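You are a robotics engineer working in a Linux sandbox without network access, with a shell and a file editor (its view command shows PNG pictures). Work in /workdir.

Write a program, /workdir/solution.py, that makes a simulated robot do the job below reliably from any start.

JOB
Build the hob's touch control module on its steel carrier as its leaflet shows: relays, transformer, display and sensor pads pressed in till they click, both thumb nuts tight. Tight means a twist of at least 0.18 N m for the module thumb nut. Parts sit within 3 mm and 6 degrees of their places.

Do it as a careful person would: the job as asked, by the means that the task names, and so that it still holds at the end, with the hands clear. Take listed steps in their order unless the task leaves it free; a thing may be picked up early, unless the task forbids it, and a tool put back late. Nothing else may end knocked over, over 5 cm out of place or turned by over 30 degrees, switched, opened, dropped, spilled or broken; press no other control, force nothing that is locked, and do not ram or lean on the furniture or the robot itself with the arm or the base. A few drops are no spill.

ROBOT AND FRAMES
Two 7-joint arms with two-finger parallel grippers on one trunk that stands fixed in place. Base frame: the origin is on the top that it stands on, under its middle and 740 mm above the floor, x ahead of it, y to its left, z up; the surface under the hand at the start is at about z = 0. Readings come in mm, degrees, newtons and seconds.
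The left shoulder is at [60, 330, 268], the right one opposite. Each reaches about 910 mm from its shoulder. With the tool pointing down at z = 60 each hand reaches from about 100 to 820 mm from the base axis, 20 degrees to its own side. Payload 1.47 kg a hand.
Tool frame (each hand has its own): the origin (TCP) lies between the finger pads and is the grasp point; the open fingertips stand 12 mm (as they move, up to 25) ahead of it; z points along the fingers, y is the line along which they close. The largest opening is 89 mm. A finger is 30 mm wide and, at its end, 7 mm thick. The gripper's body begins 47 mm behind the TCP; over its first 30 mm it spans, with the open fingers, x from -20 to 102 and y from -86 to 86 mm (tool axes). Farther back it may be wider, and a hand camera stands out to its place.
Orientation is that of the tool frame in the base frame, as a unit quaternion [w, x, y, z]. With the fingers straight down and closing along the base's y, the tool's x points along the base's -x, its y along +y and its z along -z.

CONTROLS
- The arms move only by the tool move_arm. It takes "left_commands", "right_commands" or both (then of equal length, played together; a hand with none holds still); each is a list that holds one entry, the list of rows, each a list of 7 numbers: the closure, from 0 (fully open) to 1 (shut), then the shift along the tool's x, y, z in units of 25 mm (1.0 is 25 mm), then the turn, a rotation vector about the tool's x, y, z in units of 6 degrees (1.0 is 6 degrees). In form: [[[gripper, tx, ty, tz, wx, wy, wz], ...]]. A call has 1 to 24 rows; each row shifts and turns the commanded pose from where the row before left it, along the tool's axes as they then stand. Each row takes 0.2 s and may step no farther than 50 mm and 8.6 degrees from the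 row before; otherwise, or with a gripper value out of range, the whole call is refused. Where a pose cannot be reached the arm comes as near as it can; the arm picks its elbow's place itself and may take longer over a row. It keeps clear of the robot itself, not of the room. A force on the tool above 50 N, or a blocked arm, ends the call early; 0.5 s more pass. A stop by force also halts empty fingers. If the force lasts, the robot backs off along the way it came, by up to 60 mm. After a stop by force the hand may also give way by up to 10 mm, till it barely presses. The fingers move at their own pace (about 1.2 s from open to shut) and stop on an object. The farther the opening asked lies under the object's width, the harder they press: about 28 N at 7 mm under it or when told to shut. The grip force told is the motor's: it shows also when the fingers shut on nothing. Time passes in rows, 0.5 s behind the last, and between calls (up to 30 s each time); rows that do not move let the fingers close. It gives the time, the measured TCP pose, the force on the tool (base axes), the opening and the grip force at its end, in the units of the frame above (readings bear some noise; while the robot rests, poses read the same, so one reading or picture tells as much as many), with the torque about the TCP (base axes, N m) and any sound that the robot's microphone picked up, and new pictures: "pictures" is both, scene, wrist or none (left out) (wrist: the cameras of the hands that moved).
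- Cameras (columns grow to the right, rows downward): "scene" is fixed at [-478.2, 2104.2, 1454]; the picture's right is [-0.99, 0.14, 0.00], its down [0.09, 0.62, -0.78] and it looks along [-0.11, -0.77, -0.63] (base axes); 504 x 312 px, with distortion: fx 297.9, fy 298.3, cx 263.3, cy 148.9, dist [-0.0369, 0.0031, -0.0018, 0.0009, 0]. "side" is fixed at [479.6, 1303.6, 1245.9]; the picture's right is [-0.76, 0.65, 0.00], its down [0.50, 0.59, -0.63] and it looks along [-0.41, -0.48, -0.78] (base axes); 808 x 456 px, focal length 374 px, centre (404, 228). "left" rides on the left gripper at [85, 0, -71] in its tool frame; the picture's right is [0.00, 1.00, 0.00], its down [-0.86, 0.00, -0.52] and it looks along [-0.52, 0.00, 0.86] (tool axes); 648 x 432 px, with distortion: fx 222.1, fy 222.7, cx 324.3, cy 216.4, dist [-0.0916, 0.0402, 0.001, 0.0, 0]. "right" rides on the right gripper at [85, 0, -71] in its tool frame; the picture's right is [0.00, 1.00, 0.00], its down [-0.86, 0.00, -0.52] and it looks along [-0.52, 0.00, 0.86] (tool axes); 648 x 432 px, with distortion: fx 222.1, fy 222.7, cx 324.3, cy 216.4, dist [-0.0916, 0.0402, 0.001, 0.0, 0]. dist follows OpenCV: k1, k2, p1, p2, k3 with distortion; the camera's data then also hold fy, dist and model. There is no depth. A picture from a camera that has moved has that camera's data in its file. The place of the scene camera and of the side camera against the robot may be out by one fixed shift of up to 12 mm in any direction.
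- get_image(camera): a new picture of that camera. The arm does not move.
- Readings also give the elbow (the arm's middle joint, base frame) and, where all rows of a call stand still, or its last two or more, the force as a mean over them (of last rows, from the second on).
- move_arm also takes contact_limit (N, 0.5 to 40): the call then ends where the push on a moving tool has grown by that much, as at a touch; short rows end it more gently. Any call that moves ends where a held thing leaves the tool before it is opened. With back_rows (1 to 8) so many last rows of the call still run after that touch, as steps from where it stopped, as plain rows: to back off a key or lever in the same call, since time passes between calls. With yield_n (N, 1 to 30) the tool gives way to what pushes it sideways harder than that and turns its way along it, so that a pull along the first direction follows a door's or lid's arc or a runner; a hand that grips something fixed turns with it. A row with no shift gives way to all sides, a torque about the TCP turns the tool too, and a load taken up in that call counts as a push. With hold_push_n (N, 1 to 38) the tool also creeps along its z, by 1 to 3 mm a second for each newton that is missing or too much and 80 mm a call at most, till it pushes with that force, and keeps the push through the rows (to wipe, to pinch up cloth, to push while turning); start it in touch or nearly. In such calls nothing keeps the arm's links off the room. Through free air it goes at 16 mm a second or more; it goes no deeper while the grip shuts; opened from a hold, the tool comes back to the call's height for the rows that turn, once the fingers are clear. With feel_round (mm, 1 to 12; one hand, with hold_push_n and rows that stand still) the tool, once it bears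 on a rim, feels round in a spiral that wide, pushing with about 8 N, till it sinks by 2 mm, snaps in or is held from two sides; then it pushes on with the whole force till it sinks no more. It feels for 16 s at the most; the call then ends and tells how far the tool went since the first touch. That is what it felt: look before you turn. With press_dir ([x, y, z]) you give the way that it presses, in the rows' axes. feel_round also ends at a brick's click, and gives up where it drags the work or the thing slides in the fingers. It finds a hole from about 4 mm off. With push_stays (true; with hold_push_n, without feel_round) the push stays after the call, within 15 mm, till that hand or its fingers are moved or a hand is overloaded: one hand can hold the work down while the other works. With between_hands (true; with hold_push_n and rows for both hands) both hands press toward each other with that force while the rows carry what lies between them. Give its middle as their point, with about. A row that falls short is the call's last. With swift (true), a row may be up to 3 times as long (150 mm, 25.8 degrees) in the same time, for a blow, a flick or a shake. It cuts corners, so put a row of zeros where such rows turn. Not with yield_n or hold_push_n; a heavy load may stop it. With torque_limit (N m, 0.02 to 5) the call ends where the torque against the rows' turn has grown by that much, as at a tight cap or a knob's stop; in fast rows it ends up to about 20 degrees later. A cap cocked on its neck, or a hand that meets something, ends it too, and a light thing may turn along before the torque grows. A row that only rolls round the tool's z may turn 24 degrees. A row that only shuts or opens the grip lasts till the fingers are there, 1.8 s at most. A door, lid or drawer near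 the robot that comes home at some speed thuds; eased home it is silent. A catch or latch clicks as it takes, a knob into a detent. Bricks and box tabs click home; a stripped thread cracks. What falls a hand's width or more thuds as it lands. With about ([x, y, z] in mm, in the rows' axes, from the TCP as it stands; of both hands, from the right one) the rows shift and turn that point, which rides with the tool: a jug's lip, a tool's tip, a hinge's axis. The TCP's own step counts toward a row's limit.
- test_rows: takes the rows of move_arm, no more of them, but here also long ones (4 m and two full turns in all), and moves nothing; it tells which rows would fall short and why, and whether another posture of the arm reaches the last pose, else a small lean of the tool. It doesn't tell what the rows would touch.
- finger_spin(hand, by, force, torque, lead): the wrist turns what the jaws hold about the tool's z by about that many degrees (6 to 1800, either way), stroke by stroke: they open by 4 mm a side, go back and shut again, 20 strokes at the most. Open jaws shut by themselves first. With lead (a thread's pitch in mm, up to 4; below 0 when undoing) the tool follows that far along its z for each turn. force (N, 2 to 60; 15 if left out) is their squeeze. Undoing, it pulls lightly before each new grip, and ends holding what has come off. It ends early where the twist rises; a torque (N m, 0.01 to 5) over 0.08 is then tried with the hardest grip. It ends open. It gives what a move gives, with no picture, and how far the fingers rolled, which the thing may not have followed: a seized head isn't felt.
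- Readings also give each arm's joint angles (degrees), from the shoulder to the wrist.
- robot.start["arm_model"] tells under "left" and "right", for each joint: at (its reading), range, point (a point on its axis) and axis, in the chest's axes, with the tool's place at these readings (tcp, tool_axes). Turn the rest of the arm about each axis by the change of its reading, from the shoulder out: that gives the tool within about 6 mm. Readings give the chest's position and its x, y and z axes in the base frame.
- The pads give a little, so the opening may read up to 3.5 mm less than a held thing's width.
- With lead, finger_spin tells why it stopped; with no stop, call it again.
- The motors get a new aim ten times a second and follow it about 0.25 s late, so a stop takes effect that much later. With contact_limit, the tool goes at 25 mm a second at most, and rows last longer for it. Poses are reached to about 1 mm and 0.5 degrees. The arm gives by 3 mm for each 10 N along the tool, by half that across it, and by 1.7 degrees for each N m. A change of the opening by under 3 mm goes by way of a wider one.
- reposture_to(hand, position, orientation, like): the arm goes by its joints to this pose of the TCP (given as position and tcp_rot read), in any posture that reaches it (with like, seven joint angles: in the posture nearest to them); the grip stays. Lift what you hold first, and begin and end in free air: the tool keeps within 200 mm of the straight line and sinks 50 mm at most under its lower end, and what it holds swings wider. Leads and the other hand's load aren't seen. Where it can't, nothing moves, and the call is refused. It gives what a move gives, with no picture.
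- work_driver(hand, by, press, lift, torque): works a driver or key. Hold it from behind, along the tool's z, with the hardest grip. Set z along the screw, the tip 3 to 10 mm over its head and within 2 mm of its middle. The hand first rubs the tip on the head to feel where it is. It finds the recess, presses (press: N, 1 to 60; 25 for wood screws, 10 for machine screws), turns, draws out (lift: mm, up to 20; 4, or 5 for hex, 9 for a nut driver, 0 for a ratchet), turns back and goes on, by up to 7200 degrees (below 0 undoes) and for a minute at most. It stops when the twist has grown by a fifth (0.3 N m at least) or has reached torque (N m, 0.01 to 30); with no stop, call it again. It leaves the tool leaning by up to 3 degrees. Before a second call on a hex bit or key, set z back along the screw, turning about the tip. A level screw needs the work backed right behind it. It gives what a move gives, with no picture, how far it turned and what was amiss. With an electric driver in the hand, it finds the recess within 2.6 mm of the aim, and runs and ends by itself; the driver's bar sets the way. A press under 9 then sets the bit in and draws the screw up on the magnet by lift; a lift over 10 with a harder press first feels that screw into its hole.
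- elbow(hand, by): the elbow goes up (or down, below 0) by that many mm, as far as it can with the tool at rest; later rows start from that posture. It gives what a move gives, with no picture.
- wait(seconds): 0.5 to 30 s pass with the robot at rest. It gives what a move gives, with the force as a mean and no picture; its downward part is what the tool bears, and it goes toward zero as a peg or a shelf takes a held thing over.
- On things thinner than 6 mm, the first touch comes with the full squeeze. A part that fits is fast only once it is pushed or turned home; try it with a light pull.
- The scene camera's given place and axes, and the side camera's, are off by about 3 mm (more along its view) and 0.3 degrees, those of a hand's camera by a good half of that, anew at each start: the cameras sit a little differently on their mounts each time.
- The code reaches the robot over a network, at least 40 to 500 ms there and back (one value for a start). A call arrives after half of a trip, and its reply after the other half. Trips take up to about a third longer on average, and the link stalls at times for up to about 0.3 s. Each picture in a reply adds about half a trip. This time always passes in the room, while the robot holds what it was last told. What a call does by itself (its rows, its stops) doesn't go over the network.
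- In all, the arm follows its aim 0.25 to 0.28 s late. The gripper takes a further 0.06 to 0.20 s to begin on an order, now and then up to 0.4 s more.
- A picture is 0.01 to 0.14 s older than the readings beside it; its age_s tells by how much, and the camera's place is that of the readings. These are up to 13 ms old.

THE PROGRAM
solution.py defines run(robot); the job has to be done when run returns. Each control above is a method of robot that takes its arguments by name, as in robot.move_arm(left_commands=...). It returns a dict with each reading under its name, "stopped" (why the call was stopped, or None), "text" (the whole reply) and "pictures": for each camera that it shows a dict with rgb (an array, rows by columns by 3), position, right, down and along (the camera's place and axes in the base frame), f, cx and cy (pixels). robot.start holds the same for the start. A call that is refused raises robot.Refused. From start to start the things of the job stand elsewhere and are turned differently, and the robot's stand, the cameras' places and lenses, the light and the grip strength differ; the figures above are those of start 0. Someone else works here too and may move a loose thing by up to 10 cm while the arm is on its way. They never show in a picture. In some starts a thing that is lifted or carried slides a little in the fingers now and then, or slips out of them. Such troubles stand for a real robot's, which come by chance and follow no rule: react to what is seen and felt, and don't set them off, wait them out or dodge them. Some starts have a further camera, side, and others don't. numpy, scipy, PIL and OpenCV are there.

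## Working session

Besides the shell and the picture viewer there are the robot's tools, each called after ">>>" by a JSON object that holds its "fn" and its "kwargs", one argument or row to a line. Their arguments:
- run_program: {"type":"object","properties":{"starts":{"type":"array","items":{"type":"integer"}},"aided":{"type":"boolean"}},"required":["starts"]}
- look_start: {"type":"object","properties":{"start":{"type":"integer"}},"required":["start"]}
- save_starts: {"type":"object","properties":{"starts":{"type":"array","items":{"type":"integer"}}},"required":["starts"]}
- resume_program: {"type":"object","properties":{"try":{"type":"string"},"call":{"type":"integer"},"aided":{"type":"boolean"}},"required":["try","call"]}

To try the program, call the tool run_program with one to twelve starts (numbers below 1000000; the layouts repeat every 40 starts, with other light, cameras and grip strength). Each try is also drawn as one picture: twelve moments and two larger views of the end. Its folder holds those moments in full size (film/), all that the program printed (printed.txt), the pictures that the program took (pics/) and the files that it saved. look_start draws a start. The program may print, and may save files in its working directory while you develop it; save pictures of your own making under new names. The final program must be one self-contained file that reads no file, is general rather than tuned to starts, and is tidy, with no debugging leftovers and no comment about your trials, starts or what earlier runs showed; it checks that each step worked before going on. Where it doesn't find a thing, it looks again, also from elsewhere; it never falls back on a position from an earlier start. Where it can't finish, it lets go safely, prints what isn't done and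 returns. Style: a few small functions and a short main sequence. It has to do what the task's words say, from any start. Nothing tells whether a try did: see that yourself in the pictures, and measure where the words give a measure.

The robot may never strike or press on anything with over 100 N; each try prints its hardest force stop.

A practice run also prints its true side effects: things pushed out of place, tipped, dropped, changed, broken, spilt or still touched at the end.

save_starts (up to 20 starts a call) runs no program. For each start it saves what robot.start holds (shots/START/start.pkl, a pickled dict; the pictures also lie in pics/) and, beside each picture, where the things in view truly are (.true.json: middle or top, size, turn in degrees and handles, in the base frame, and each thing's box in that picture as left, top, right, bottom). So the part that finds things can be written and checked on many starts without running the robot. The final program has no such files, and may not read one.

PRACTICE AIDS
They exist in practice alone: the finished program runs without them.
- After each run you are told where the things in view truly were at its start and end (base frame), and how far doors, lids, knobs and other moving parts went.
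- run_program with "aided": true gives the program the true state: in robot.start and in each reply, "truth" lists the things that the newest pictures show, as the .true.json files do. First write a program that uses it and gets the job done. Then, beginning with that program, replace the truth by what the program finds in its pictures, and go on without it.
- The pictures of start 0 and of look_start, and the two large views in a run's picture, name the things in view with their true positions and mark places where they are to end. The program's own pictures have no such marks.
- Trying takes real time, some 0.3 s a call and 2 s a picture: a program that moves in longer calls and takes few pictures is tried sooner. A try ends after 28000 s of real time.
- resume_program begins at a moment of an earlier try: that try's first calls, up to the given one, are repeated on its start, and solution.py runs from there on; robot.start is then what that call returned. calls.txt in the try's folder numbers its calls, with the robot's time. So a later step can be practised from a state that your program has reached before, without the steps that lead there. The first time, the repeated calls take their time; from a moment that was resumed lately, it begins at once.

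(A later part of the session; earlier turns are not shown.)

```bash
cd /workdir; cat src/c_arm.py src/b_hand.py
```

```text
# ---------------------------------------------------------------- moving an arm

TRAVEL_HEIGHT, CARRYING_LEG = 92, 70
RESTS = {"left": (-80, 30, 0, 40, 0, 80, 0), "right": (80, -5, -70, 50, 0, 90, 0)}


def backed(tool, rise):
    """The pose drawn back by that height: in the plane of the fingers, and toward the side to which the hand leans."""
    way = UP - .6 * tool[:3, 2] * (1, 1, 0)
    way -= tool[:3, 1] * (way @ tool[:3, 1])
    return pose(rise * way / way[2]) @ tool


def above(tool, gap, load=()):
    """The pose drawn back till the hand and its load are at the height of travel."""
    lowest = apply(tool, [*hand_points(round(gap), 100), *load])[:, 2].min()
    return backed(tool, max(0, TRAVEL_HEIGHT + 6 - lowest))


class Arm:
    def __init__(self, cell, name):
        self.cell, self.name = cell, name
        self.chain = Chain(cell.robot.start, name)
        self.rest, self.aim, self.grip = np.array(RESTS[name], float), self.pose, 0.0
        self.held, self.source, self.clicked, self.parked, self.setbacks = None, None, False, False, 0
        self.mount, self.offsets = np.zeros(6), []

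    def read(self, key):
        return np.array(self.cell.reply[f"{self.name}_{key}"], float)

    @property
    def pose(self):
        return pose(self.read("position"), Rotation.from_quat(np.roll(self.read("tcp_rot"), -1)).as_matrix())

    @property
    def joints(self):
        return self.read("joint angles")

    @property
    def gap(self):
        return float(self.read("finger_gap"))

    @property
    def load(self):
        """The corners of what the hand holds, in the tool's frame."""
        return apply(self.held.pose, self.held.kind.corners) if self.held else np.zeros((0, 3))

    @property
    def extent(self):
        return np.vstack([self.load, (0, 0, fingertip(self.gap))])

    @property
    def other(self):
        return next(arm for arm in self.cell.arms if arm is not self)

    def rest_from(self, tool):
        """A posture out of the way, with the shoulder turned so that it leaves room for the other wrist at that pose."""
        rests = np.vstack([self.rest, RESTS[self.name] + np.outer((0, 15, 30, 45, 60), (-1, 0, 1, 0, 0, 0, 0))])
        middles, radii = self.chain.balls(rests, WIDEST)
        gaps = (norm(middles - apply(tool, (0, 0, -220)), axis=-1) - radii).min(1)
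        return rests[np.argmax(np.minimum(gaps, 130))]

    def clearance(self, postures, gap, other_posture):
        """How far the arm stays from the room and from the robot itself."""
        middles, radii = self.chain.balls(postures, gap)
        others = np.broadcast_to(self.other.chain.balls(other_posture[None], WIDEST)[0], middles.shape)

        def apart(mine, theirs, among):
            gaps = norm(middles[:, mine, None] - among[:, None, theirs], axis=-1) - radii[mine, None] - radii[theirs]
            return gaps.min((1, 2))

        room = np.minimum((self.cell.room.clearance(middles) - radii)[:, 6:].min(1) - 8,
                          (middles[..., 2] - radii)[:, 12:22].min(1) - 80)
        return room, np.minimum(apart(np.s_[12:], np.s_[:], others), apart(np.s_[20:], np.s_[:12], middles)) - 26

    def plan(self, gap, *tools):
        """Postures for the first pose from which the others can be reached too, with their costs, the best first.

        The robot refuses to touch itself, so the margin for that may shrink when a step has to be tried again.
        """
        postures, good = self.chain.inverse(tools[0], np.vstack([self.chain.guesses(tools[0]), self.joints]))
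        first = postures = (postures[good] + 180) % 360 - 180
        strain, rest = np.zeros(len(first)), self.other.rest_from(tools[-1])
        for tool in tools:
            if len(first) == 0:
                return []
            postures, reached = self.chain.inverse(tool, postures)
            (room, body), slack = self.clearance(postures, gap, rest), self.chain.slack(postures)
            elbow = self.chain.forward(postures)[2][:, 3, 2]
            strain = np.maximum(strain, np.maximum(0, 40 - room) / 10 + np.maximum(0, 20 - body) / 6
                                + np.maximum(0, 25 - slack) / 6 + (600 - elbow) / 100
                                + np.abs(postures[:, 4]) / 100 + np.abs(postures[:, 2]) / 200)
            good = reached & (room > 0) & (body > -2 * self.cell.retries) & (slack > 4)
            first, postures, strain = first[good], postures[good], strain[good]
        return sorted(zip(strain + np.abs(first - self.joints).sum(1) / 500, first), key=lambda plan: plan[0])

    def cost(self, gap, *tools):
        return min((cost for cost, _ in self.plan(gap, *tools)), default=np.inf)

    def margins(self, postures):
        """By how much the arm, the hand and its load keep clear of everything, each with its margin taken off."""
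        place, turn = self.chain.forward(postures)[:2]
        hand = place[:, None] + np.vstack([hand_points(round(self.gap), 100), self.extent]) @ turn.transpose(0, 2, 1)
        room, body = self.clearance(postures, self.gap, self.other.joints)
        columns = [norm((hand[:, -len(self.extent):] - arm.chain.base)[..., :2], axis=-1).min(1) for arm in self.cell.arms]
        return np.stack([room - 10, body - 4, self.cell.room.clearance(hand).min(1) - 20, np.minimum(*columns) - 70,
                         hand[..., 2].min(1) - TRAVEL_HEIGHT, place[:, 0] + 100, self.chain.slack(postures) - 3], 1)

    def level_ways(self, start, end):
        """Ways in short legs on which the tool neither rises nor swings, the straightest first."""
        places, turns = self.chain.forward(np.array([start, end]))[:2]
        count = int(max(norm(places[1] - places[0]) / CARRYING_LEG, np.abs(end - start).max() / 45)) + 2
        postures, tools = np.linspace(start, end, count), np.tile(np.eye(4), (count, 1, 1))
        turn = self.chain.forward(postures)[1]
        tools[:, :3, :3] = spin(np.degrees(np.cross(turn[..., 2], np.linspace(*turns[..., 2], count)))) @ turn
        for rise, bow in product((5, 20, 45), (0, 40, -40, 80, 130)):
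            tools[:, :3, 3] = np.linspace(*places, count) + np.outer(np.sin(np.linspace(0, np.pi, count)), (bow, 0, rise))
            way, reached = self.chain.inverse(tools, postures)
            if reached.all() and np.abs(np.diff(way, axis=0)).max() < 60:
                yield list(way)

    def detours(self, start, end, spare):
        """Ways by the joints: the direct one, then some by way of a random posture, then some bent round what is in the way."""
        def misses(stops):
            way = [start, *stops.reshape(-1, 7), end]
            return np.r_[np.minimum(spare(way, 8) - 8, 0).ravel(), np.diff(way, axis=0).ravel() / 50]

        chance = self.cell.chance
        yield [start, end]
        for spread in np.linspace(0, 40, 200):
            yield [start, start + (end - start) * chance.uniform(.2, .8) + chance.normal(size=7) * spread, end]
        for _ in range(6):
            noise = chance.normal(size=(150, 3, 7)) * chance.uniform(size=(150, 1, 1)) * (15, 10, 20, 10, 60, 30, 40)
            guess = min(start + np.outer((.1, .5, .9), end - start) + noise, key=lambda stops: norm(misses(stops)))
            yield [start, *least_squares(misses, guess.ravel(), max_nfev=20).x.reshape(-1, 7), end]

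    def ways(self, end):
        """Series of postures that lead to the given one through free air, the simplest first. A load is carried level."""
        def spare(way, count):
            return self.margins(np.vstack([np.linspace(a, b, count) for a, b in zip(way, way[1:])])) - least

        def is_free(way):
            return all(spare(way, count).min() >= 0 for count in (4, int(np.abs(np.diff(way, axis=0)).max() / 4) + 5))

        least = np.minimum(self.margins(np.array([self.joints, end])).min(0) - 2, 0)
        if self.held:
            yield from islice(filter(is_free, self.level_ways(self.joints, end)), 1)
        yield from filter(is_free, self.detours(self.joints, end, spare))

    def legs(self, start, end):
        """Cuts a move of the joints into legs on which the tool keeps near the straight line; short ones for a load."""
        places = self.chain.forward(np.linspace(start, end, 15))[0]
        bulge = norm(places - np.linspace(places[0], places[-1], 15), axis=1).max()
        too_long = self.held and norm(np.diff(places, axis=0), axis=1).sum() > 1.6 * CARRYING_LEG
        if bulge < 130 and places[:, 2].min() > min(places[0, 2], places[-1, 2]) - 30 and not too_long:
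            return [end]
        return self.legs(start, (start + end) / 2) + self.legs((start + end) / 2, end)

    def heed(self, reply, aim):
        """Takes in the reply to a call that was to end at that pose. Tells whether it got there without a stop."""
        self.cell.reply, stop = reply, reply["stopped"]
        self.aim, self.parked = self.pose if stop or aim is None else aim, False
        self.clicked |= "heard: snap" in reply["text"]
        if stop and "left the tool" in stop:
            self.held = self.other.held = None
            raise Trouble("a part has slipped out of the hand")
        return not stop

    def reposture(self, posture):
        place, turn = (values[0] for values in self.chain.forward(posture[None])[:2])
        quaternion = np.roll(Rotation.from_matrix(turn).as_quat(), 1)
        if not self.heed(self.cell.robot.reposture_to(hand=self.name, position=place.tolist(), orientation=quaternion.tolist(),
                                                      like=posture.tolist()), pose(place, turn)):
            raise Trouble(f"the {self.name} arm was stopped on its way")

    def swing(self, posture):
        """Goes to a posture by the joints. Tells whether there was a way."""
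        for attempt in range(3):
            way = next(islice(self.ways(posture), attempt, None), None)
            try:
                for start, end in zip(way or (), (way or ())[1:]):
                    for leg in self.legs(start, end):
                        self.reposture(leg)
                return way is not None
            except self.cell.robot.Refused:
                continue
        return False

    def park(self, rest):
        if not (self.parked and (rest == self.rest).all() or self.swing(rest)):
            raise Trouble(f"the {self.name} arm found no way to its rest")
        self.parked, self.rest = True, rest

    def travel(self, tool, *then):
        """Goes to a pose in free air, in a posture that suits the poses that are to follow. Tells whether it could."""
        self.other.park(self.other.rest_from([tool, *then][-1]))
        tried = []
        for _, posture in self.plan(self.gap, tool, *then):
            if len(tried) < 4 and all(np.abs(posture - other).max() > 20 for other in tried):
                if self.swing(posture):
                    return True
                tried.append(posture)
        return False

    def approach(self, tool, *then):
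        """Goes to free air above a pose. Tells whether it could, and the pose is in reach from there."""
        if not self.travel(above(tool, self.gap, self.load), tool, *then):
            return False
        return "every row is in reach" in self.cell.robot.test_rows(**self.commands(self.rows(tool, 30)))["text"]

    def commands(self, rows):
        return {f"{self.name}_commands": [[[self.grip, *map(float, row)] for row in rows]]}

    def rows(self, tool, step):
        """Rows that lead straight to a pose."""
        shift, twist = tool[:3, 3] - self.aim[:3, 3], spin_vector(self.aim[:3, :3].T @ tool[:3, :3])
        count = min(int(max(norm(shift) / step, norm(twist) / 8)) + 1, 23)
        return [np.r_[(self.aim[:3, :3] @ spin(twist * row / count)).T @ shift / 25, twist / 6] / count
                for row in range(count)] + [np.zeros(6)]

    def play(self, rows, aim, **options):
        return self.heed(self.cell.robot.move_arm(**self.commands(rows), **options), aim)

    def move(self, tool, step=30, **options):
        """Goes straight to a pose. Tells whether it got there without a stop."""
        return self.play(self.rows(tool, step), tool, **options)

    def lower(self, by, limit):
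        """Goes straight down till it touches something. Tells whether it went all the way."""
        return self.move(raised(self.aim, -by), 4, contact_limit=limit)

    def settle(self, tool):
        """Goes to a pose nearby, and makes up for what the arm then lacks."""
        for _ in range(4):
            if np.abs(apply(tool, self.extent) - apply(self.pose, self.extent))[:, :2].max() < .35:
                return
            if not self.move(tool @ inv(self.pose) @ self.aim, 6, contact_limit=8):
                raise Trouble(f"the {self.name} hand met something")

    def jaws(self, gap):
        self.grip = float(np.clip(1 - gap / WIDEST, 0, 1))
        self.play([np.zeros(6)], self.aim)

    def press(self, force, **options):
        self.play(np.zeros((4, 6)), None, hold_push_n=force, **options)

    def lift(self):
        """Goes straight up, till the hand and its load are above everything on the table."""
        tool = above(self.aim, self.gap, self.load)
        return tool[2, 3] < self.aim[2, 3] + 2 or self.move(tool)

    def view(self):
        """The picture that came with the last reply."""
        picture = self.cell.reply["pictures"][self.name]
        given = pose(picture["position"], np.stack([picture[axis] for axis in ("right", "down", "along")], 1))
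        given[:3, :3] = Rotation.from_matrix(given[:3, :3]).as_matrix()
        self.offsets.append((given @ inv(CAMERA) - self.pose)[:3, 3])
        return View(picture, pose(-np.mean(self.offsets, 0)) @ given @ inv(CAMERA), self.gap, self.mount)

    def look(self):
        self.play([np.zeros(6)], self.aim, pictures="wrist")
        return self.view()


# ---------------------------------------------------------------- the hand and the table

WIDEST, LEAST_WRIST_BEND = 89, 18
CAMERA = pose((85, 0, -71), spin((0, -31.13, 0)) @ spin((0, 0, 90)))


def fingertip(gap):
    """How far the fingertips stand ahead of the TCP."""
    return np.sqrt(55 ** 2 - ((gap - 16) / 2) ** 2) - 29.7


def finger_solids(gap):
    end = fingertip(gap)
    pieces = ((31, 7, 18, 18), (32, 13, 30, 47), (36, 40, 37, 75))
    return [box((40, 120 + gap * .6, 35), (0, 0, -82))] + [
        box((wide, thick, long), (0, side * (gap + thick) / 2, end - back))
        for wide, thick, long, back in pieces for side in (-1, 1)]


@lru_cache
def hand_points(gap, step):
    body = [box((40, 30, 40), (88, 0, -104)), box((76, 104, 95), (0, 0, -155)), box((24, 36, 38), (-44, 0, -121)),
            box((80, 80, 130), (0, 0, -285))]
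    return np.vstack([skin(solid, step) for solid in finger_solids(gap)] + [skin(solid, 2 * step) for solid in body])


class Relief:
    """The height of whatever stands on the table, on a grid."""
    CORNER, CELL, SHAPE = np.array([-200, -900]), 1.5, (640, 1200)

    def __init__(self, things, margin):
        self.heights = np.zeros(self.SHAPE, np.float32)
        solids = [apply(thing.pose, solid) for thing in things for solid in thing.solids]
        for solid in sorted(solids, key=lambda corners: corners[:, 2].max()):
            rim = cv2.convexHull(np.round(self.cells(solid)).astype(np.int32))
            cv2.fillConvexPoly(self.heights, rim[..., ::-1].copy(), float(solid[:, 2].max()))
        size = 2 * round(margin / self.CELL) + 1
        self.heights = cv2.dilate(self.heights, cv2.getStructuringElement(cv2.MORPH_ELLIPSE, (size, size)))

    def cells(self, points):
        return (points[..., :2] - self.CORNER) / self.CELL

    def under(self, points):
        cells = np.clip(np.round(self.cells(points)).astype(int), 0, np.array(self.SHAPE) - 1)
        return self.heights[cells[..., 0], cells[..., 1]]

    def clearance(self, points):
        return (points[..., 2] - self.under(points)).min(-1)


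@dataclass
class Room:
    """The wall on the right and the foot of the leaflet, which leans back; also the trunk's pole and the plate that juts from it."""
    wall: float
    front: float

    def clearance(self, points):
        x, y, z = np.moveaxis(points, -1, 0)
        leaflet = (self.front + 0.51 * np.minimum(z, 380) - x) * 0.89
        plate = norm(np.maximum([x - 75, np.abs(y) - 28, np.abs(z - 97) - 11], 0), axis=0)
        foot = norm(np.maximum([np.hypot(x, y) - 50, z - 90], 0), axis=0)
        return np.min([y - self.wall, leaflet, plate, foot, np.hypot(x + 45, y) - 28], 0)


class Chain:
    """An arm's kinematics, for many postures at once."""

    def __init__(self, start, name):
        model, chest = start["arm_model"][name], np.array(start["chest position"])
        self.rest, self.limits = np.array(model["at"]), np.array(model["range"])
        self.limits[5, 0] = LEAST_WRIST_BEND
        self.axes = np.array(model["axis"]) / norm(model["axis"], axis=1, keepdims=True)
        self.points = np.array(model["point"]) + chest
        self.tool = pose(np.array(model["tcp"]) + chest, np.array(model["tool_axes"]).T)
        self.base = self.points[0] * (1, 1, 0)

    def forward(self, postures):
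        """The tool's place and axes, and a point on each joint's axis with that axis."""
        cross = np.cross(np.eye(3), self.axes[:, None])
        angles = np.radians(postures - self.rest)[..., None, None]
        turns = np.eye(3) + np.sin(angles) * cross + (1 - np.cos(angles)) * (cross @ cross)
        turn, shift, points, axes = np.tile(np.eye(3), (len(postures), 1, 1)), 0, [], []
        for joint in range(7):
            points.append(turn @ self.points[joint] + shift)
            axes.append(turn @ self.axes[joint])
            turn = turn @ turns[:, joint]
            shift = points[-1] - turn @ self.points[joint]
        return turn @ self.tool[:3, 3] + shift, turn @ self.tool[:3, :3], np.stack(points, 1), np.stack(axes, 1)

    def guesses(self, tool):
        wrist = apply(tool, (0, 0, -247)) - self.base
        bearing = np.degrees(np.arctan2(wrist[1], wrist[0])) * np.sign(self.axes[0, 2])
        return np.array([[bearing - swivel, shoulder, swivel, 130, roll, 70, 0]
                         for swivel in range(-90, 91, 30) for shoulder in (-30, 25) for roll in (-70, 0, 70)], float)

    def inverse(self, tool, postures):
        """From each of the postures, one that reaches the pose (or its own of several), and whether it does."""
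        for _ in range(20):
            place, turn, points, axes = self.forward(postures)
            twist = np.radians(spin_vector(tool[..., :3, :3] @ turn.transpose(0, 2, 1)))
            error = np.hstack([(tool[..., :3, 3] - place) / 300, twist])
            if np.abs(error).max() < 2e-3:
                break
            effect = np.concatenate([np.cross(axes, place[:, None] - points) / 300, axes], 2)
            weights = np.linalg.solve(effect.transpose(0, 2, 1) @ effect + 1e-3 * np.eye(6), error[..., None])
            step = np.degrees(effect @ weights)[..., 0]
            postures = postures + step / np.maximum(1, np.abs(step).max(1, keepdims=True) / 40)
        return postures, np.abs(error).max(1) < 4e-3

    def slack(self, postures):
        return np.minimum(postures - self.limits[:, 0], self.limits[:, 1] - postures).min(1)

    def balls(self, postures, gap):
        """Middles and radii of balls that cover the arm, three to a rod, from the column out to the knuckles."""
        place, turn, points, axes = self.forward(postures)
        shoulder, top, elbow, wrist, flange = (points[:, joint] for joint in (1, 2, 3, 5, 6))
        x, y, z = turn.transpose(2, 0, 1)
        up, plate, across = (top - shoulder) * .43, axes[:, 1] * 85, y * (20 + gap / 4)
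        forearm = wrist - axes[:, 4] * 190 * np.sign(((wrist - elbow) * axes[:, 4]).sum(1, keepdims=True))
        rods = ((shoulder * (1, 1, .15), shoulder * (1, 1, .75), 48), (shoulder - plate * .65, shoulder + plate, 52),
                (shoulder + plate, shoulder + plate + up, 46), (shoulder + up, top, 52),
                (elbow + axes[:, 3] * 20, elbow - axes[:, 3] * 65, 50), (elbow - axes[:, 3] * 65, forearm - axes[:, 3] * 65, 50),
                (forearm, wrist - axes[:, 5] * 45, 52), (wrist + axes[:, 5] * 20, flange - z * 97, 44),
                (flange - z * 50, place - z * 105, 50), (place - z * 85 + x * 88, place - z * 105 + x * 40, 22),
                (place - z * 70 + across, place - z * 70 - across, 32))
        middles = [a + share * (b - a) for a, b, _ in rods for share in (0, .5, 1)]
        return np.stack(middles, 1), np.repeat([radius for *_, radius in rods], 3)
```

```bash
cd /workdir; cat src/h_grip.py; cat dev/hooks.py
```

```text
# ---------------------------------------------------------------- taking things up and standing them upright

OPENING, HOVER, UPRIGHT = 11, 34, 4
LEANS = (0, -6, -12, -20, -35, 10, 25, 35, 45, 52, 60)


def grip_pose(kind, yaw, lean, offset, depth):
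    """The tool's pose in a part's frame. The middle of its waist lies that far aside and that deep between the fingers."""
    return pose((0, 0, np.mean(kind.waist)), pointing_down(yaw, lean)) @ pose((-offset, 0, depth - fingertip(kind.widths[yaw])))


class Clearance:
    """Tells how well the open hand fits among the things on the table."""

    def __init__(self, cell, without):
        self.room, self.tight, self.wide = cell.room, cell.relief(2, without), cell.relief(7, without)

    def cost(self, tool, width):
        if self.tight.clearance(apply(tool, hand_points(width + OPENING, 15))) < 0:
            return np.inf
        hand = apply(tool, hand_points(width + OPENING, 4))
        way = np.vstack([apply(backed(tool, rise), hand_points(width + OPENING, 15)) for rise in (0, 30, 60, 90)])
        if self.tight.clearance(hand) < .5 or (room := self.room.clearance(way).min()) < 4:
            return np.inf
        return 2 * (self.wide.clearance(hand) < 0) + max(0, 12 - room)


def seat_poses(cell, arm, part, seat, grip, width):
    """Ways to bring a part held so to its seat, the best first: (cost, the tool's poses through a stroke that turns it)."""
    kind, clearance, load, options = part.kind, Clearance(cell, part), apply(inv(grip), part.kind.corners), []
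    for stroke in (90, 60, 45, 30) if kind is NUT else (0,):
        for turn in kind.turns:
            tools = [cell.origin @ seat @ flat(0, 0, 0, turn - roll) @ grip for roll in np.unique(np.linspace(0, stroke, 4))]
            cost = max(clearance.cost(tool, width) for tool in tools) + 3 * (kind is RELAY and turn > 0) - stroke / 10
            if cost < np.inf and (reach := arm.cost(width + OPENING, above(tools[0], width, load), *tools)) < np.inf:
                options.append((cost + reach, tools))
        if options:
            break
    return sorted(options, key=lambda option: option[0])


def take_for_seat(cell, part, seat, hold):
    """Takes a part so that it can be fitted. Gives the arm, or None if there is no such grip."""
    kind, clearance, options, seating = part.kind, Clearance(cell, part), [], {}
    for (yaw, width), arm in product(kind.widths.items(), cell.arms):
        grip, key = grip_pose(kind, yaw, 0, *hold), (arm, 0 if kind.is_round else yaw)
        cost = clearance.cost(part.pose @ grip, width) + 2 * (width != kind.widths[0])
        if cost < np.inf and key not in seating:
            seating[key] = min((extra for extra, _ in seat_poses(cell, arm, part, seat, grip, width)), default=np.inf)
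        if cost + seating.get(key, 0) < np.inf:
            reach = arm.cost(width + OPENING, backed(part.pose @ grip, 80), part.pose @ grip)
            options.append((cost + seating[key] + reach + arm.parked + 3 * arm.setbacks, arm, grip, width))
    for cost, arm, grip, width in sorted(options, key=lambda option: option[0])[:6]:
        if cost < np.inf and take(cell, arm, part, grip, width):
            return arm
    return None


def take(cell, arm, part, grip, width):
    """Picks a part up, after a last look at it. Tells whether the arm could get there."""
    if arm.gap > width + OPENING:
        arm.jaws(width + OPENING)
    if not arm.approach(part.pose @ grip):
        return False
    if arm.gap < width + OPENING - 1:
        arm.jaws(width + OPENING)
    if not arm.move(backed(part.pose @ grip, HOVER), 25, contact_limit=10):
        raise Trouble(f"something stands in the way to the {part.kind.name}")
    yaw_slack = 0 if part.kind.is_round and tilt_of(part.pose) < UPRIGHT else 3
    part.pose, share = fit([arm.look()], part.pose, part.kind.outlines, (2, 2, 0, 0, 0, yaw_slack), blockers=cell.neighbours(part))
    if share < .35:
        raise Trouble(f"the {part.kind.name} is no longer where it was")
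    tool = part.pose @ grip
    cell.untouched = [place for place in cell.untouched if norm(place - part.middle) > 15]
    arm.settle(backed(tool, HOVER))
    if not arm.move(tool @ inv(backed(tool, HOVER)) @ arm.aim, 5, contact_limit=5) and arm.pose[2, 3] > tool[2, 3] + 2:
        raise Trouble(f"the fingers met something at the {part.kind.name}")
    arm.jaws(0)
    if not width - 5 < arm.gap < width + 3:
        raise Trouble(f"the {part.kind.name} was missed")
    view, place = arm.look(), inv(arm.pose) @ part.pose
    place = pose((0, -apply(place, part.kind.middle)[1], 0)) @ place
    place = fit([view], view.tool @ place, part.kind.outlines, (1.5, 1.5, 0, 0, 0, yaw_slack), blockers=cell.neighbours(part))[0]
    arm.held, arm.source = Thing(part.kind, inv(view.tool) @ place), arm.pose
    cell.forget(part)
    if not (arm.move(backed(arm.aim, HOVER), 12) and arm.lift()):
        raise Trouble(f"the {part.kind.name} did not come up")
    return True


def let_go(arm):
    """Opens the hand, draws it up, and gives what it held."""
    thing = Thing(arm.held.kind, arm.pose @ arm.held.pose)
    arm.jaws(arm.gap + OPENING)
    arm.held = None
    arm.move(backed(arm.aim, HOVER), 15)
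    arm.lift()
    return thing


def set_down(cell, arm, tool):
    """Lays down what the hand holds, from above that pose."""
    if not arm.move(raised(tool, 12), 25, contact_limit=8):
        raise Trouble(f"there is no room for the {arm.held.kind.name}")
    arm.lower(15, 2)
    thing = let_go(arm)
    if thing.kind in BOARDS:
        cell.plates[thing.kind] = thing
    else:
        cell.parts.append(thing)
    return thing


def handlings(part):
    """Ways to grip a part and to lay it down nearer to upright: (cost, grip, width, the tool's pose at the origin)."""
    kind = part.kind
    waist = np.outer(np.linspace(*kind.waist, 21), UP)
    for twin, (yaw, width) in product(kind.twins[:1] if kind.mark else kind.twins, kind.widths.items()):
        frame = part.turned(twin).pose
        ahead, aside, up = spin((0, 0, -yaw)) @ frame[2, :3]
        shifts = (0, -12, 12) if kind is DISPLAY and width < 20 else (0,)
        for lean, shift, offset, depth in product(LEANS, shifts, (0, -5, 5, -10, 10), (6, 4, 2.5, 0)):
            relative = (np.degrees(np.arctan2(ahead, up)) + lean + 90) % 360 - 90
            grip = grip_pose(kind, yaw, relative, offset, depth)
            across, _, along = apply(inv(grip), waist).T
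            held = ((np.abs(across) < 14) & (along < fingertip(width) - 1.9)).mean() * np.ptp(kind.waist)
            grip = pose((shift, 0, 0)) @ grip
            for most, goal in product((60, 68, 76), (-90, 0, 90, 180, 270)):
                release = np.clip(relative - goal, min(lean, -20), most)
                rest = abs(relative - goal - release)
                if abs(aside) < .5 and held > 1.5 and rest < (14 if kind is SPACER else 24) and (most == 60 or release > most - 8):
                    tool = pose(turn=pointing_down(0, release))
                    corners = apply(tool @ inv(grip), kind.corners)
                    drop = max(0, corners[:, 2].min() - apply(tool, hand_points(width + OPENING, 100))[:, 2].min())
                    if drop < 3:
                        cost = (rest / 6 + 9 - 9 * np.cos(np.radians(goal)) + abs(lean) / 25 + 15 / held + 4 / (depth + 1) + abs(offset) / 8
                                + abs(shift) / 8 + abs(aside) * 5 + drop)
                        yield cost, inv(part.pose) @ frame @ grip, width, pose(
                            (*-corners.mean(0)[:2], drop - corners[:, 2].min())) @ tool


def endwise_handlings(part):
    """Ways to grip a lying part by its two ends and to lay it down as it lay, as those above."""
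    axis, length = part.pose[:3, 2], round(np.ptp(part.kind.corners[:, 2]))
    height = part.middle[2] - apply(part.pose, part.kind.corners)[:, 2].min()
    heading = np.degrees(np.arctan2(axis[1], axis[0]))
    for side, lean, offset, depth in product((-90, 90), LEANS[:7], (0, -6, 6, -11, 11), (4, 1)) if abs(axis[2]) < .2 else ():
        tool = pose(turn=pointing_down(heading + side, lean)) @ pose((-offset, 0, depth - fingertip(length)))
        yield 35 + abs(lean) / 25 + abs(offset) / 8 - depth, inv(part.pose) @ pose(part.middle) @ tool, length, raised(tool, height)


def level_handlings(board):
    """Ways to grip a board somewhere along its edges and to lay it down level, as those above.

    One that leans sideways may also be gripped as if it lay level beside its lower edge.
    """
    roll = np.degrees(np.arcsin(board.pose[2, 1]))
    edge = pose((0, -np.sign(roll) * board.kind.widths[0] / 2, 0))
    for (yaw, width), offset in product(board.kind.widths.items(), range(-100, 101, 20)):
        grip = grip_pose(board.kind, yaw, 0, offset, 3.4)
        yield abs(offset) / 15, grip, width, flat(0, 0, 0, -yaw) @ grip
        if 2 < abs(roll) < 25:
            yield abs(offset) / 15 + 5, edge @ pose(turn=spin((-roll, 0, 0))) @ inv(edge) @ grip, width, flat(0, 0, 0, -yaw) @ grip


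def free_frames(cell, part, footprint):
    """Level places on the table, in no order, with room all round that footprint."""
    relief, frames = cell.relief(9, part), []
    spots = cell.chance.uniform((160, cell.room.wall + 130, 0), (cell.room.front - 70, 260, 0), (2000, 3))
    around = relief.under(spots[:, None] + np.vstack([drum(size, 0) for size in (0, 25, 50, 70)]))
    spots[:, 2] = around[:, 0]
    spots = spots[(np.ptp(around, axis=1) == 0) & (around[:, 0] <= (CARRIER_TOP if part.kind in BOARDS else MAT_TOP))
                  & np.all([norm(spots - arm.chain.base, axis=1) > 205 for arm in cell.arms], 0)]
    relief = cell.relief(18, part)
    for turn in (flat(0, 0, 0, yaw) for yaw in ANY_TURN):
        points = spots[:, None] + apply(turn, footprint)
        frames += [pose(spot) @ turn for spot in spots[(relief.clearance(points) > -.5) & (cell.room.clearance(points).min(1) > 20)]]
    return cell.chance.permutation(frames)


def free_places(cell, arm, part, grip, width, tool):
    """The tool's pose, taken to free places; first those that suit both arms and leave room round the module."""
    relief, hand, options = cell.relief(9, part), apply(tool, hand_points(width + OPENING, 8)), []
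    for frame in free_frames(cell, part, apply(tool @ inv(grip), skin(part.kind.corners, 15)) * (1, 1, 0)):
        points = apply(frame, hand)
        if relief.clearance(points) > -.5 and cell.room.clearance(points).min() > 20:
            if (cost := arm.cost(width + OPENING, backed(frame @ tool, 95), frame @ tool)) < np.inf:
                cost += min(9, *(arm.other.cost(width, frame @ pose((0, 0, 25), pointing_down(turn))) for turn in (0, 180))) / 2
                cost += max(0, 100 - (np.abs(apply(inv(cell.origin), frame[:3, 3])[:2]) - CARRIER.corners.max(0)[:2]).max()) / 40
            options.append((cost, frame @ tool))
            if len(options) > 150 or sum(cost < np.inf for cost, _ in options) > 11:
                break
    return [tool for cost, tool in sorted(options, key=lambda option: option[0]) if cost < np.inf]


def reachable_handlings(cell, part):
    """The handlings for which there is room and reach, three at most for each way of holding the hand."""
    def crowding(grip):
        return max(0, *(130 - norm(((part.pose @ grip)[:3, 3] - arm.chain.base)[:2]) for arm in cell.arms)) / 4

    clearance, tried = Clearance(cell, part), Counter()
    every, most = (level_handlings(part), np.inf) if part.kind in BOARDS else ([*handlings(part), *endwise_handlings(part)], 3)
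    for cost, grip, width, release in sorted(every, key=lambda handling: handling[0] + crowding(handling[1])):
        tool = part.pose @ grip
        way = tuple(np.round(tool[:3, :3].ravel(), 2))
        if tried[way] < most and (extra := clearance.cost(tool, width)) < np.inf:
            tried[way] += 1
            for arm in cell.arms:
                if (reach := arm.cost(width + OPENING, backed(tool, 90), tool)) < np.inf:
                    yield cost + crowding(grip) + extra + reach / 2, arm, grip, width, release


def stand_in_the_open(cell, part):
    """Moves a part to a free place and turns it upright, or at least nearer to it. Gives the part; None if it cannot."""
    options = reachable_handlings(cell, part)
    for _ in range(4):
        for _, arm, grip, width, release in sorted(islice(options, 8), key=lambda option: option[0])[:5]:
            places = free_places(cell, arm, part, grip, width, release)
            if places and take(cell, arm, part, grip, width):
                for tool in places:
                    if arm.approach(tool):
                        return set_down(cell, arm, tool)
                raise Trouble(f"no free place for the {part.kind.name} is in reach")
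    return None
# ================= DEV HOOKS (not part of the final program)
import pickle, time, os, traceback, json, functools
np.set_printoptions(precision=1, suppress=True, linewidth=200)
_log = open('log.txt', 'w', buffering=1); _S = dict(n=0, t=0, truth={}, cell=None, depth=0, views=[], t0=time.time())
def LOG(*a): print(f"{_S['n']:4d} {_S['t']:6.1f}", ' ' * _S['depth'], *a, file=_log)
def desc(T): return np.r_[T[:3, 3], tilt_of(T), yaw_of(T)].round(1)
def _near(kind, p):
    T = [t for t in _S['truth'].get('things', []) if kind is None or kind.name.split()[-1] in t['name']]
    if not T: return 'no truth'
    t = min(T, key=lambda t: norm(np.subtract(t['centre'], p)))
    return f"TRUE {t['name']} {t['centre']} tilt {t['tilt']} yaw {t['yaw']} off {norm(np.subtract(t['centre'], p)[:2]):.1f}"
def _fmt(x):
    if isinstance(x, Thing): return f"{x.kind.name} {x.middle.round(1)} tilt {tilt_of(x.pose):.0f} yaw {yaw_of(x.pose):.1f} | {_near(None if x.kind.name == 'something' else x.kind, x.middle)}"
    if isinstance(x, Kind): return x.name
    if isinstance(x, Arm): return x.name
    if isinstance(x, (Cell, View)): return ''
    if isinstance(x, np.ndarray): return str(desc(x) if x.shape == (4, 4) else x.round(1))
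    if isinstance(x, (tuple, list)): return '(' + ', '.join(_fmt(y) for y in x[:4]) + ')' if x and not isinstance(x[0], View) else f'{len(x)} views'
    return f'{x:.2f}' if isinstance(x, float) else str(x)
class _Proxy:
    def __init__(s, r): s.r = r; s.start = r.start; s.Refused = r.Refused
    def __getattr__(s, name):
        def call(**k):
            try: r = getattr(s.r, name)(**k)
            except s.r.Refused as e:
                a = next((a for a in _S['cell'].arms if a.name == k.get('hand')), None)
                LOG('refused', name, str(e)[:60], *((a.name, 'from', a.joints.round(), 'to', np.round(k['like']), np.round(k['position']), np.ravel(a.clearance(np.array([k['like']]), a.gap, a.other.joints)).round()) if 'like' in k else ())); raise
            if _S['t'] > _CFG.get('tmax', 4500): raise SystemExit('dev time cap')
            _S['n'] += 1; _S['t'] = r.get('t', _S['t'])
            if r.get('pictures') and 'truth' in r: _S['truth']['things'] = r['truth']
            h = k.get('hand') or ('left' if 'left_commands' in k else 'right')
            if name == 'test_rows':
                if 'every row is in reach' not in r['text']: LOG('test_rows', r['text'][:200])
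                return r
            extra = [l[:130] for l in r['text'].split('\n') if not l.startswith(('t:', 'left_', 'right_', 'chest', 'left joints', 'right joints', 'head'))]
            opts = {a: b for a, b in k.items() if a in ('contact_limit', 'hold_push_n', 'feel_round', 'by', 'yield_n')}
            if name == 'finger_spin' and not r['stopped']: _S['spins'] = _S.get('spins', 0) + 1; extra = extra * (_S['spins'] % 8 == 0)
            if extra or 'hold_push_n' in k: LOG('.', name, h, opts, r[h + '_position'], 'F', r[h + '_wrist_force'], 'T', r[h + '_torque'], 'gap', r[h + '_finger_gap'], extra)
            return r
        return call
def _wrap(owner, name, enter=False, show=True):
    f = getattr(owner, name) if owner else globals()[name]
    @functools.wraps(f)
    def g(*a, **k):
        if enter: LOG('>', name, *map(_fmt, a))
        _S['depth'] += 1; c0 = time.process_time()
        try: r = f(*a, **k)
        except (Trouble, Lost) as e: _S['depth'] -= 1; LOG('!', name, e); raise
        _S['depth'] -= 1
        if show: LOG('<', name, _fmt(r), f'cpu {time.process_time() - c0:.1f}')
        return r
    setattr(owner, name, g) if owner else globals().__setitem__(name, g)
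for _n in ('install', 'take', 'set_down', 'stand_in_the_open', 'push_home', 'tighten'): _wrap(None, _n, True)
for _n in ('sharpen', 'line_up', 'take_for_seat', 'find_plate'): _wrap(None, _n)
for _n in ('examine',): _wrap(Cell, _n, True)
_wrap(Cell, 'find_board')
_fit = fit
def fit(views, frame, solids, *a, **k):
    r = _fit(views, frame, solids, *a, **k); who = traceback.extract_stack(limit=2)[0].name
    _S['shares'] = _S.get('shares', [])[-12:] + [round(float(r[1]), 2)]
    if who not in ('sharpen', 'find_plate', '<listcomp>', '<genexpr>', 'check_hold', 'calibrate'):
        LOG('fit', who, 'views', [v.id for v in views], desc(r[0]), 'moved', (r[0] - frame)[:3, 3].round(2).tolist(), f'{yaw_of(r[0] @ inv(frame)):.1f} share {r[1]:.2f}')
    return r
_align = Cell.align
def _al(self, views, *a):
    o = self.origin; r = _align(self, views, *a)
    LOG('fit align views', [v.id for v in views], desc(self.origin), 'moved', (self.origin - o)[:2, 3].round(2).tolist(), f"{yaw_of(self.origin @ inv(o)):.1f} share {max(_S['shares'][-9:]):.2f}"); return r
Cell.align = _al
_calibrate = Cell.calibrate
def _cal(self, arm):
    try: _calibrate(self, arm)
    finally: LOG('calibrated', arm.name, _S['shares'][-9:])
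Cell.calibrate = _cal
_check_hold = check_hold
def check_hold(arm, view):
    LOG('held', _fmt(Thing(arm.held.kind, view.tool @ arm.held.pose)), 'gap', arm.gap); p = arm.held.pose
    try: _check_hold(arm, view)
    finally: LOG('slid', (arm.held.pose - p)[:3, 3].round(1), 'shares', _S['shares'][-3:])
_let_go = let_go
def let_go(arm):
    r = _let_go(arm); LOG('let_go', _fmt(r)); return r
_view = Arm.view
def _v(self):
    v = _view(self); v.id = _S['n']; _S['cell'] = self.cell
    pickle.dump(dict(id=v.id, hand=self.name, tool=v.tool, gap=v.gap, mount=self.mount.copy(), matrix=v.matrix, distortion=v.distortion, truth=self.cell.reply.get('truth'),
                     held=self.held and (self.held.kind.name, self.held.pose), origin=getattr(self.cell, 'origin', None), fitted=len(getattr(self.cell, 'fitted', ()))), _vf); _vf.flush()
    return v
_vf = open('views.pk', 'wb'); Arm.view = _v
_survey = Cell.survey
def _sv(self):
    LOG('> survey'); _S['depth'] += 1
    try: _survey(self)
    finally: _S['depth'] -= 1
    LOG('< survey', self.room, desc(self.origin), [a.mount.round(2).tolist() for a in self.arms], [(p.kind.name, *p.middle.round().astype(int).tolist()) for p in self.parts])
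Cell.survey = _sv
_way = Cell.which_way_up
def _w(self, part, views):
    r = _way(self, part, views); LOG('marks', [None if (m := marked(views, part.turned(t))) is None else round(float(m), 2) for t in part.kind.twins], 'views', [v.id for v in views]); return r
Cell.which_way_up = _w
KINDS = {k.name: k for k in list(globals().values()) if isinstance(k, Kind)}
_care = install_with_care
def install_with_care(cell, kind, seat):
    _care(cell, kind, seat); step = len(cell.fitted) - 1
    LOG('=== DONE', step, kind.name, f"real {time.time() - _S['t0']:.0f} cpu {time.process_time():.0f}")
    pickle.dump(dict(n=_S['n'], room=(cell.room.wall, cell.room.front), origin=cell.origin, fitted=[(k.name, s) for k, s in cell.fitted], start=_S['start'],
                     plates=[(p.kind.name, p.pose) for p in cell.plates.values()], parts=[(p.kind.name, p.pose) for p in cell.parts if p.kind.name in KINDS],
                     arms=[(a.mount, a.offsets, a.grip) for a in cell.arms]), open(f'state{step}.pk', 'wb'))
    if step == _CFG.get('stop'): raise Lost('dev stop')
_CFG = json.load(open('/workdir/dev/cfg.json')); _run = run; _init = Cell.__init__
def _resume(self, robot):
    d = pickle.load(open(_CFG['state'], 'rb')); robot.start.update(d['start']); _S['n'] = d['n']
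    self.robot, self.reply = robot, robot.start; self.arms = [Arm(self, n) for n in ('left', 'right')]; self.room = Room(*d['room'])
    self.fixtures = [Thing(OVERHANG, pose()), Thing(FOOT, pose()), *(Thing(COLUMN, pose(arm.chain.base)) for arm in self.arms)]; self.leans = cycle((20, 30, 12)); self.chance = np.random.default_rng(0); self.retries = 0; _S['cell'] = self; self.untouched = [p[:3, 3] + (0, 0, 8) for _, p in d['parts']]
    self.origin, self.fitted = d['origin'], [(KINDS[k], s) for k, s in d['fitted']]
    self.plates = {KINDS[k]: Thing(KINDS[k], p) for k, p in d['plates']}; self.parts = [Thing(KINDS[k], p) for k, p in d['parts']]
    for a, (m, o, g) in zip(self.arms, d['arms']): a.mount[:] = m; a.offsets = o; a.grip = g
    global install_with_care
    todo, skip = install_with_care, [len(self.fitted) - 1]
    def install_with_care(*a):
        skip[0] -= 1
        if skip[0] < 0: todo(*a)
def run(robot):
    robot = _Proxy(robot)
    if _CFG.get('state'): Cell.__init__ = _resume; _S['start'] = pickle.load(open(_CFG['state'], 'rb'))['start']
    else: _S['start'] = {k: robot.start[k] for k in ('arm_model', 'chest position')}
    try: _run(robot)
    except Exception: traceback.print_exc(file=_log); raise
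    finally: LOG('END', f"real {time.time() - _S['t0']:.0f} cpu {time.process_time():.0f}")
```

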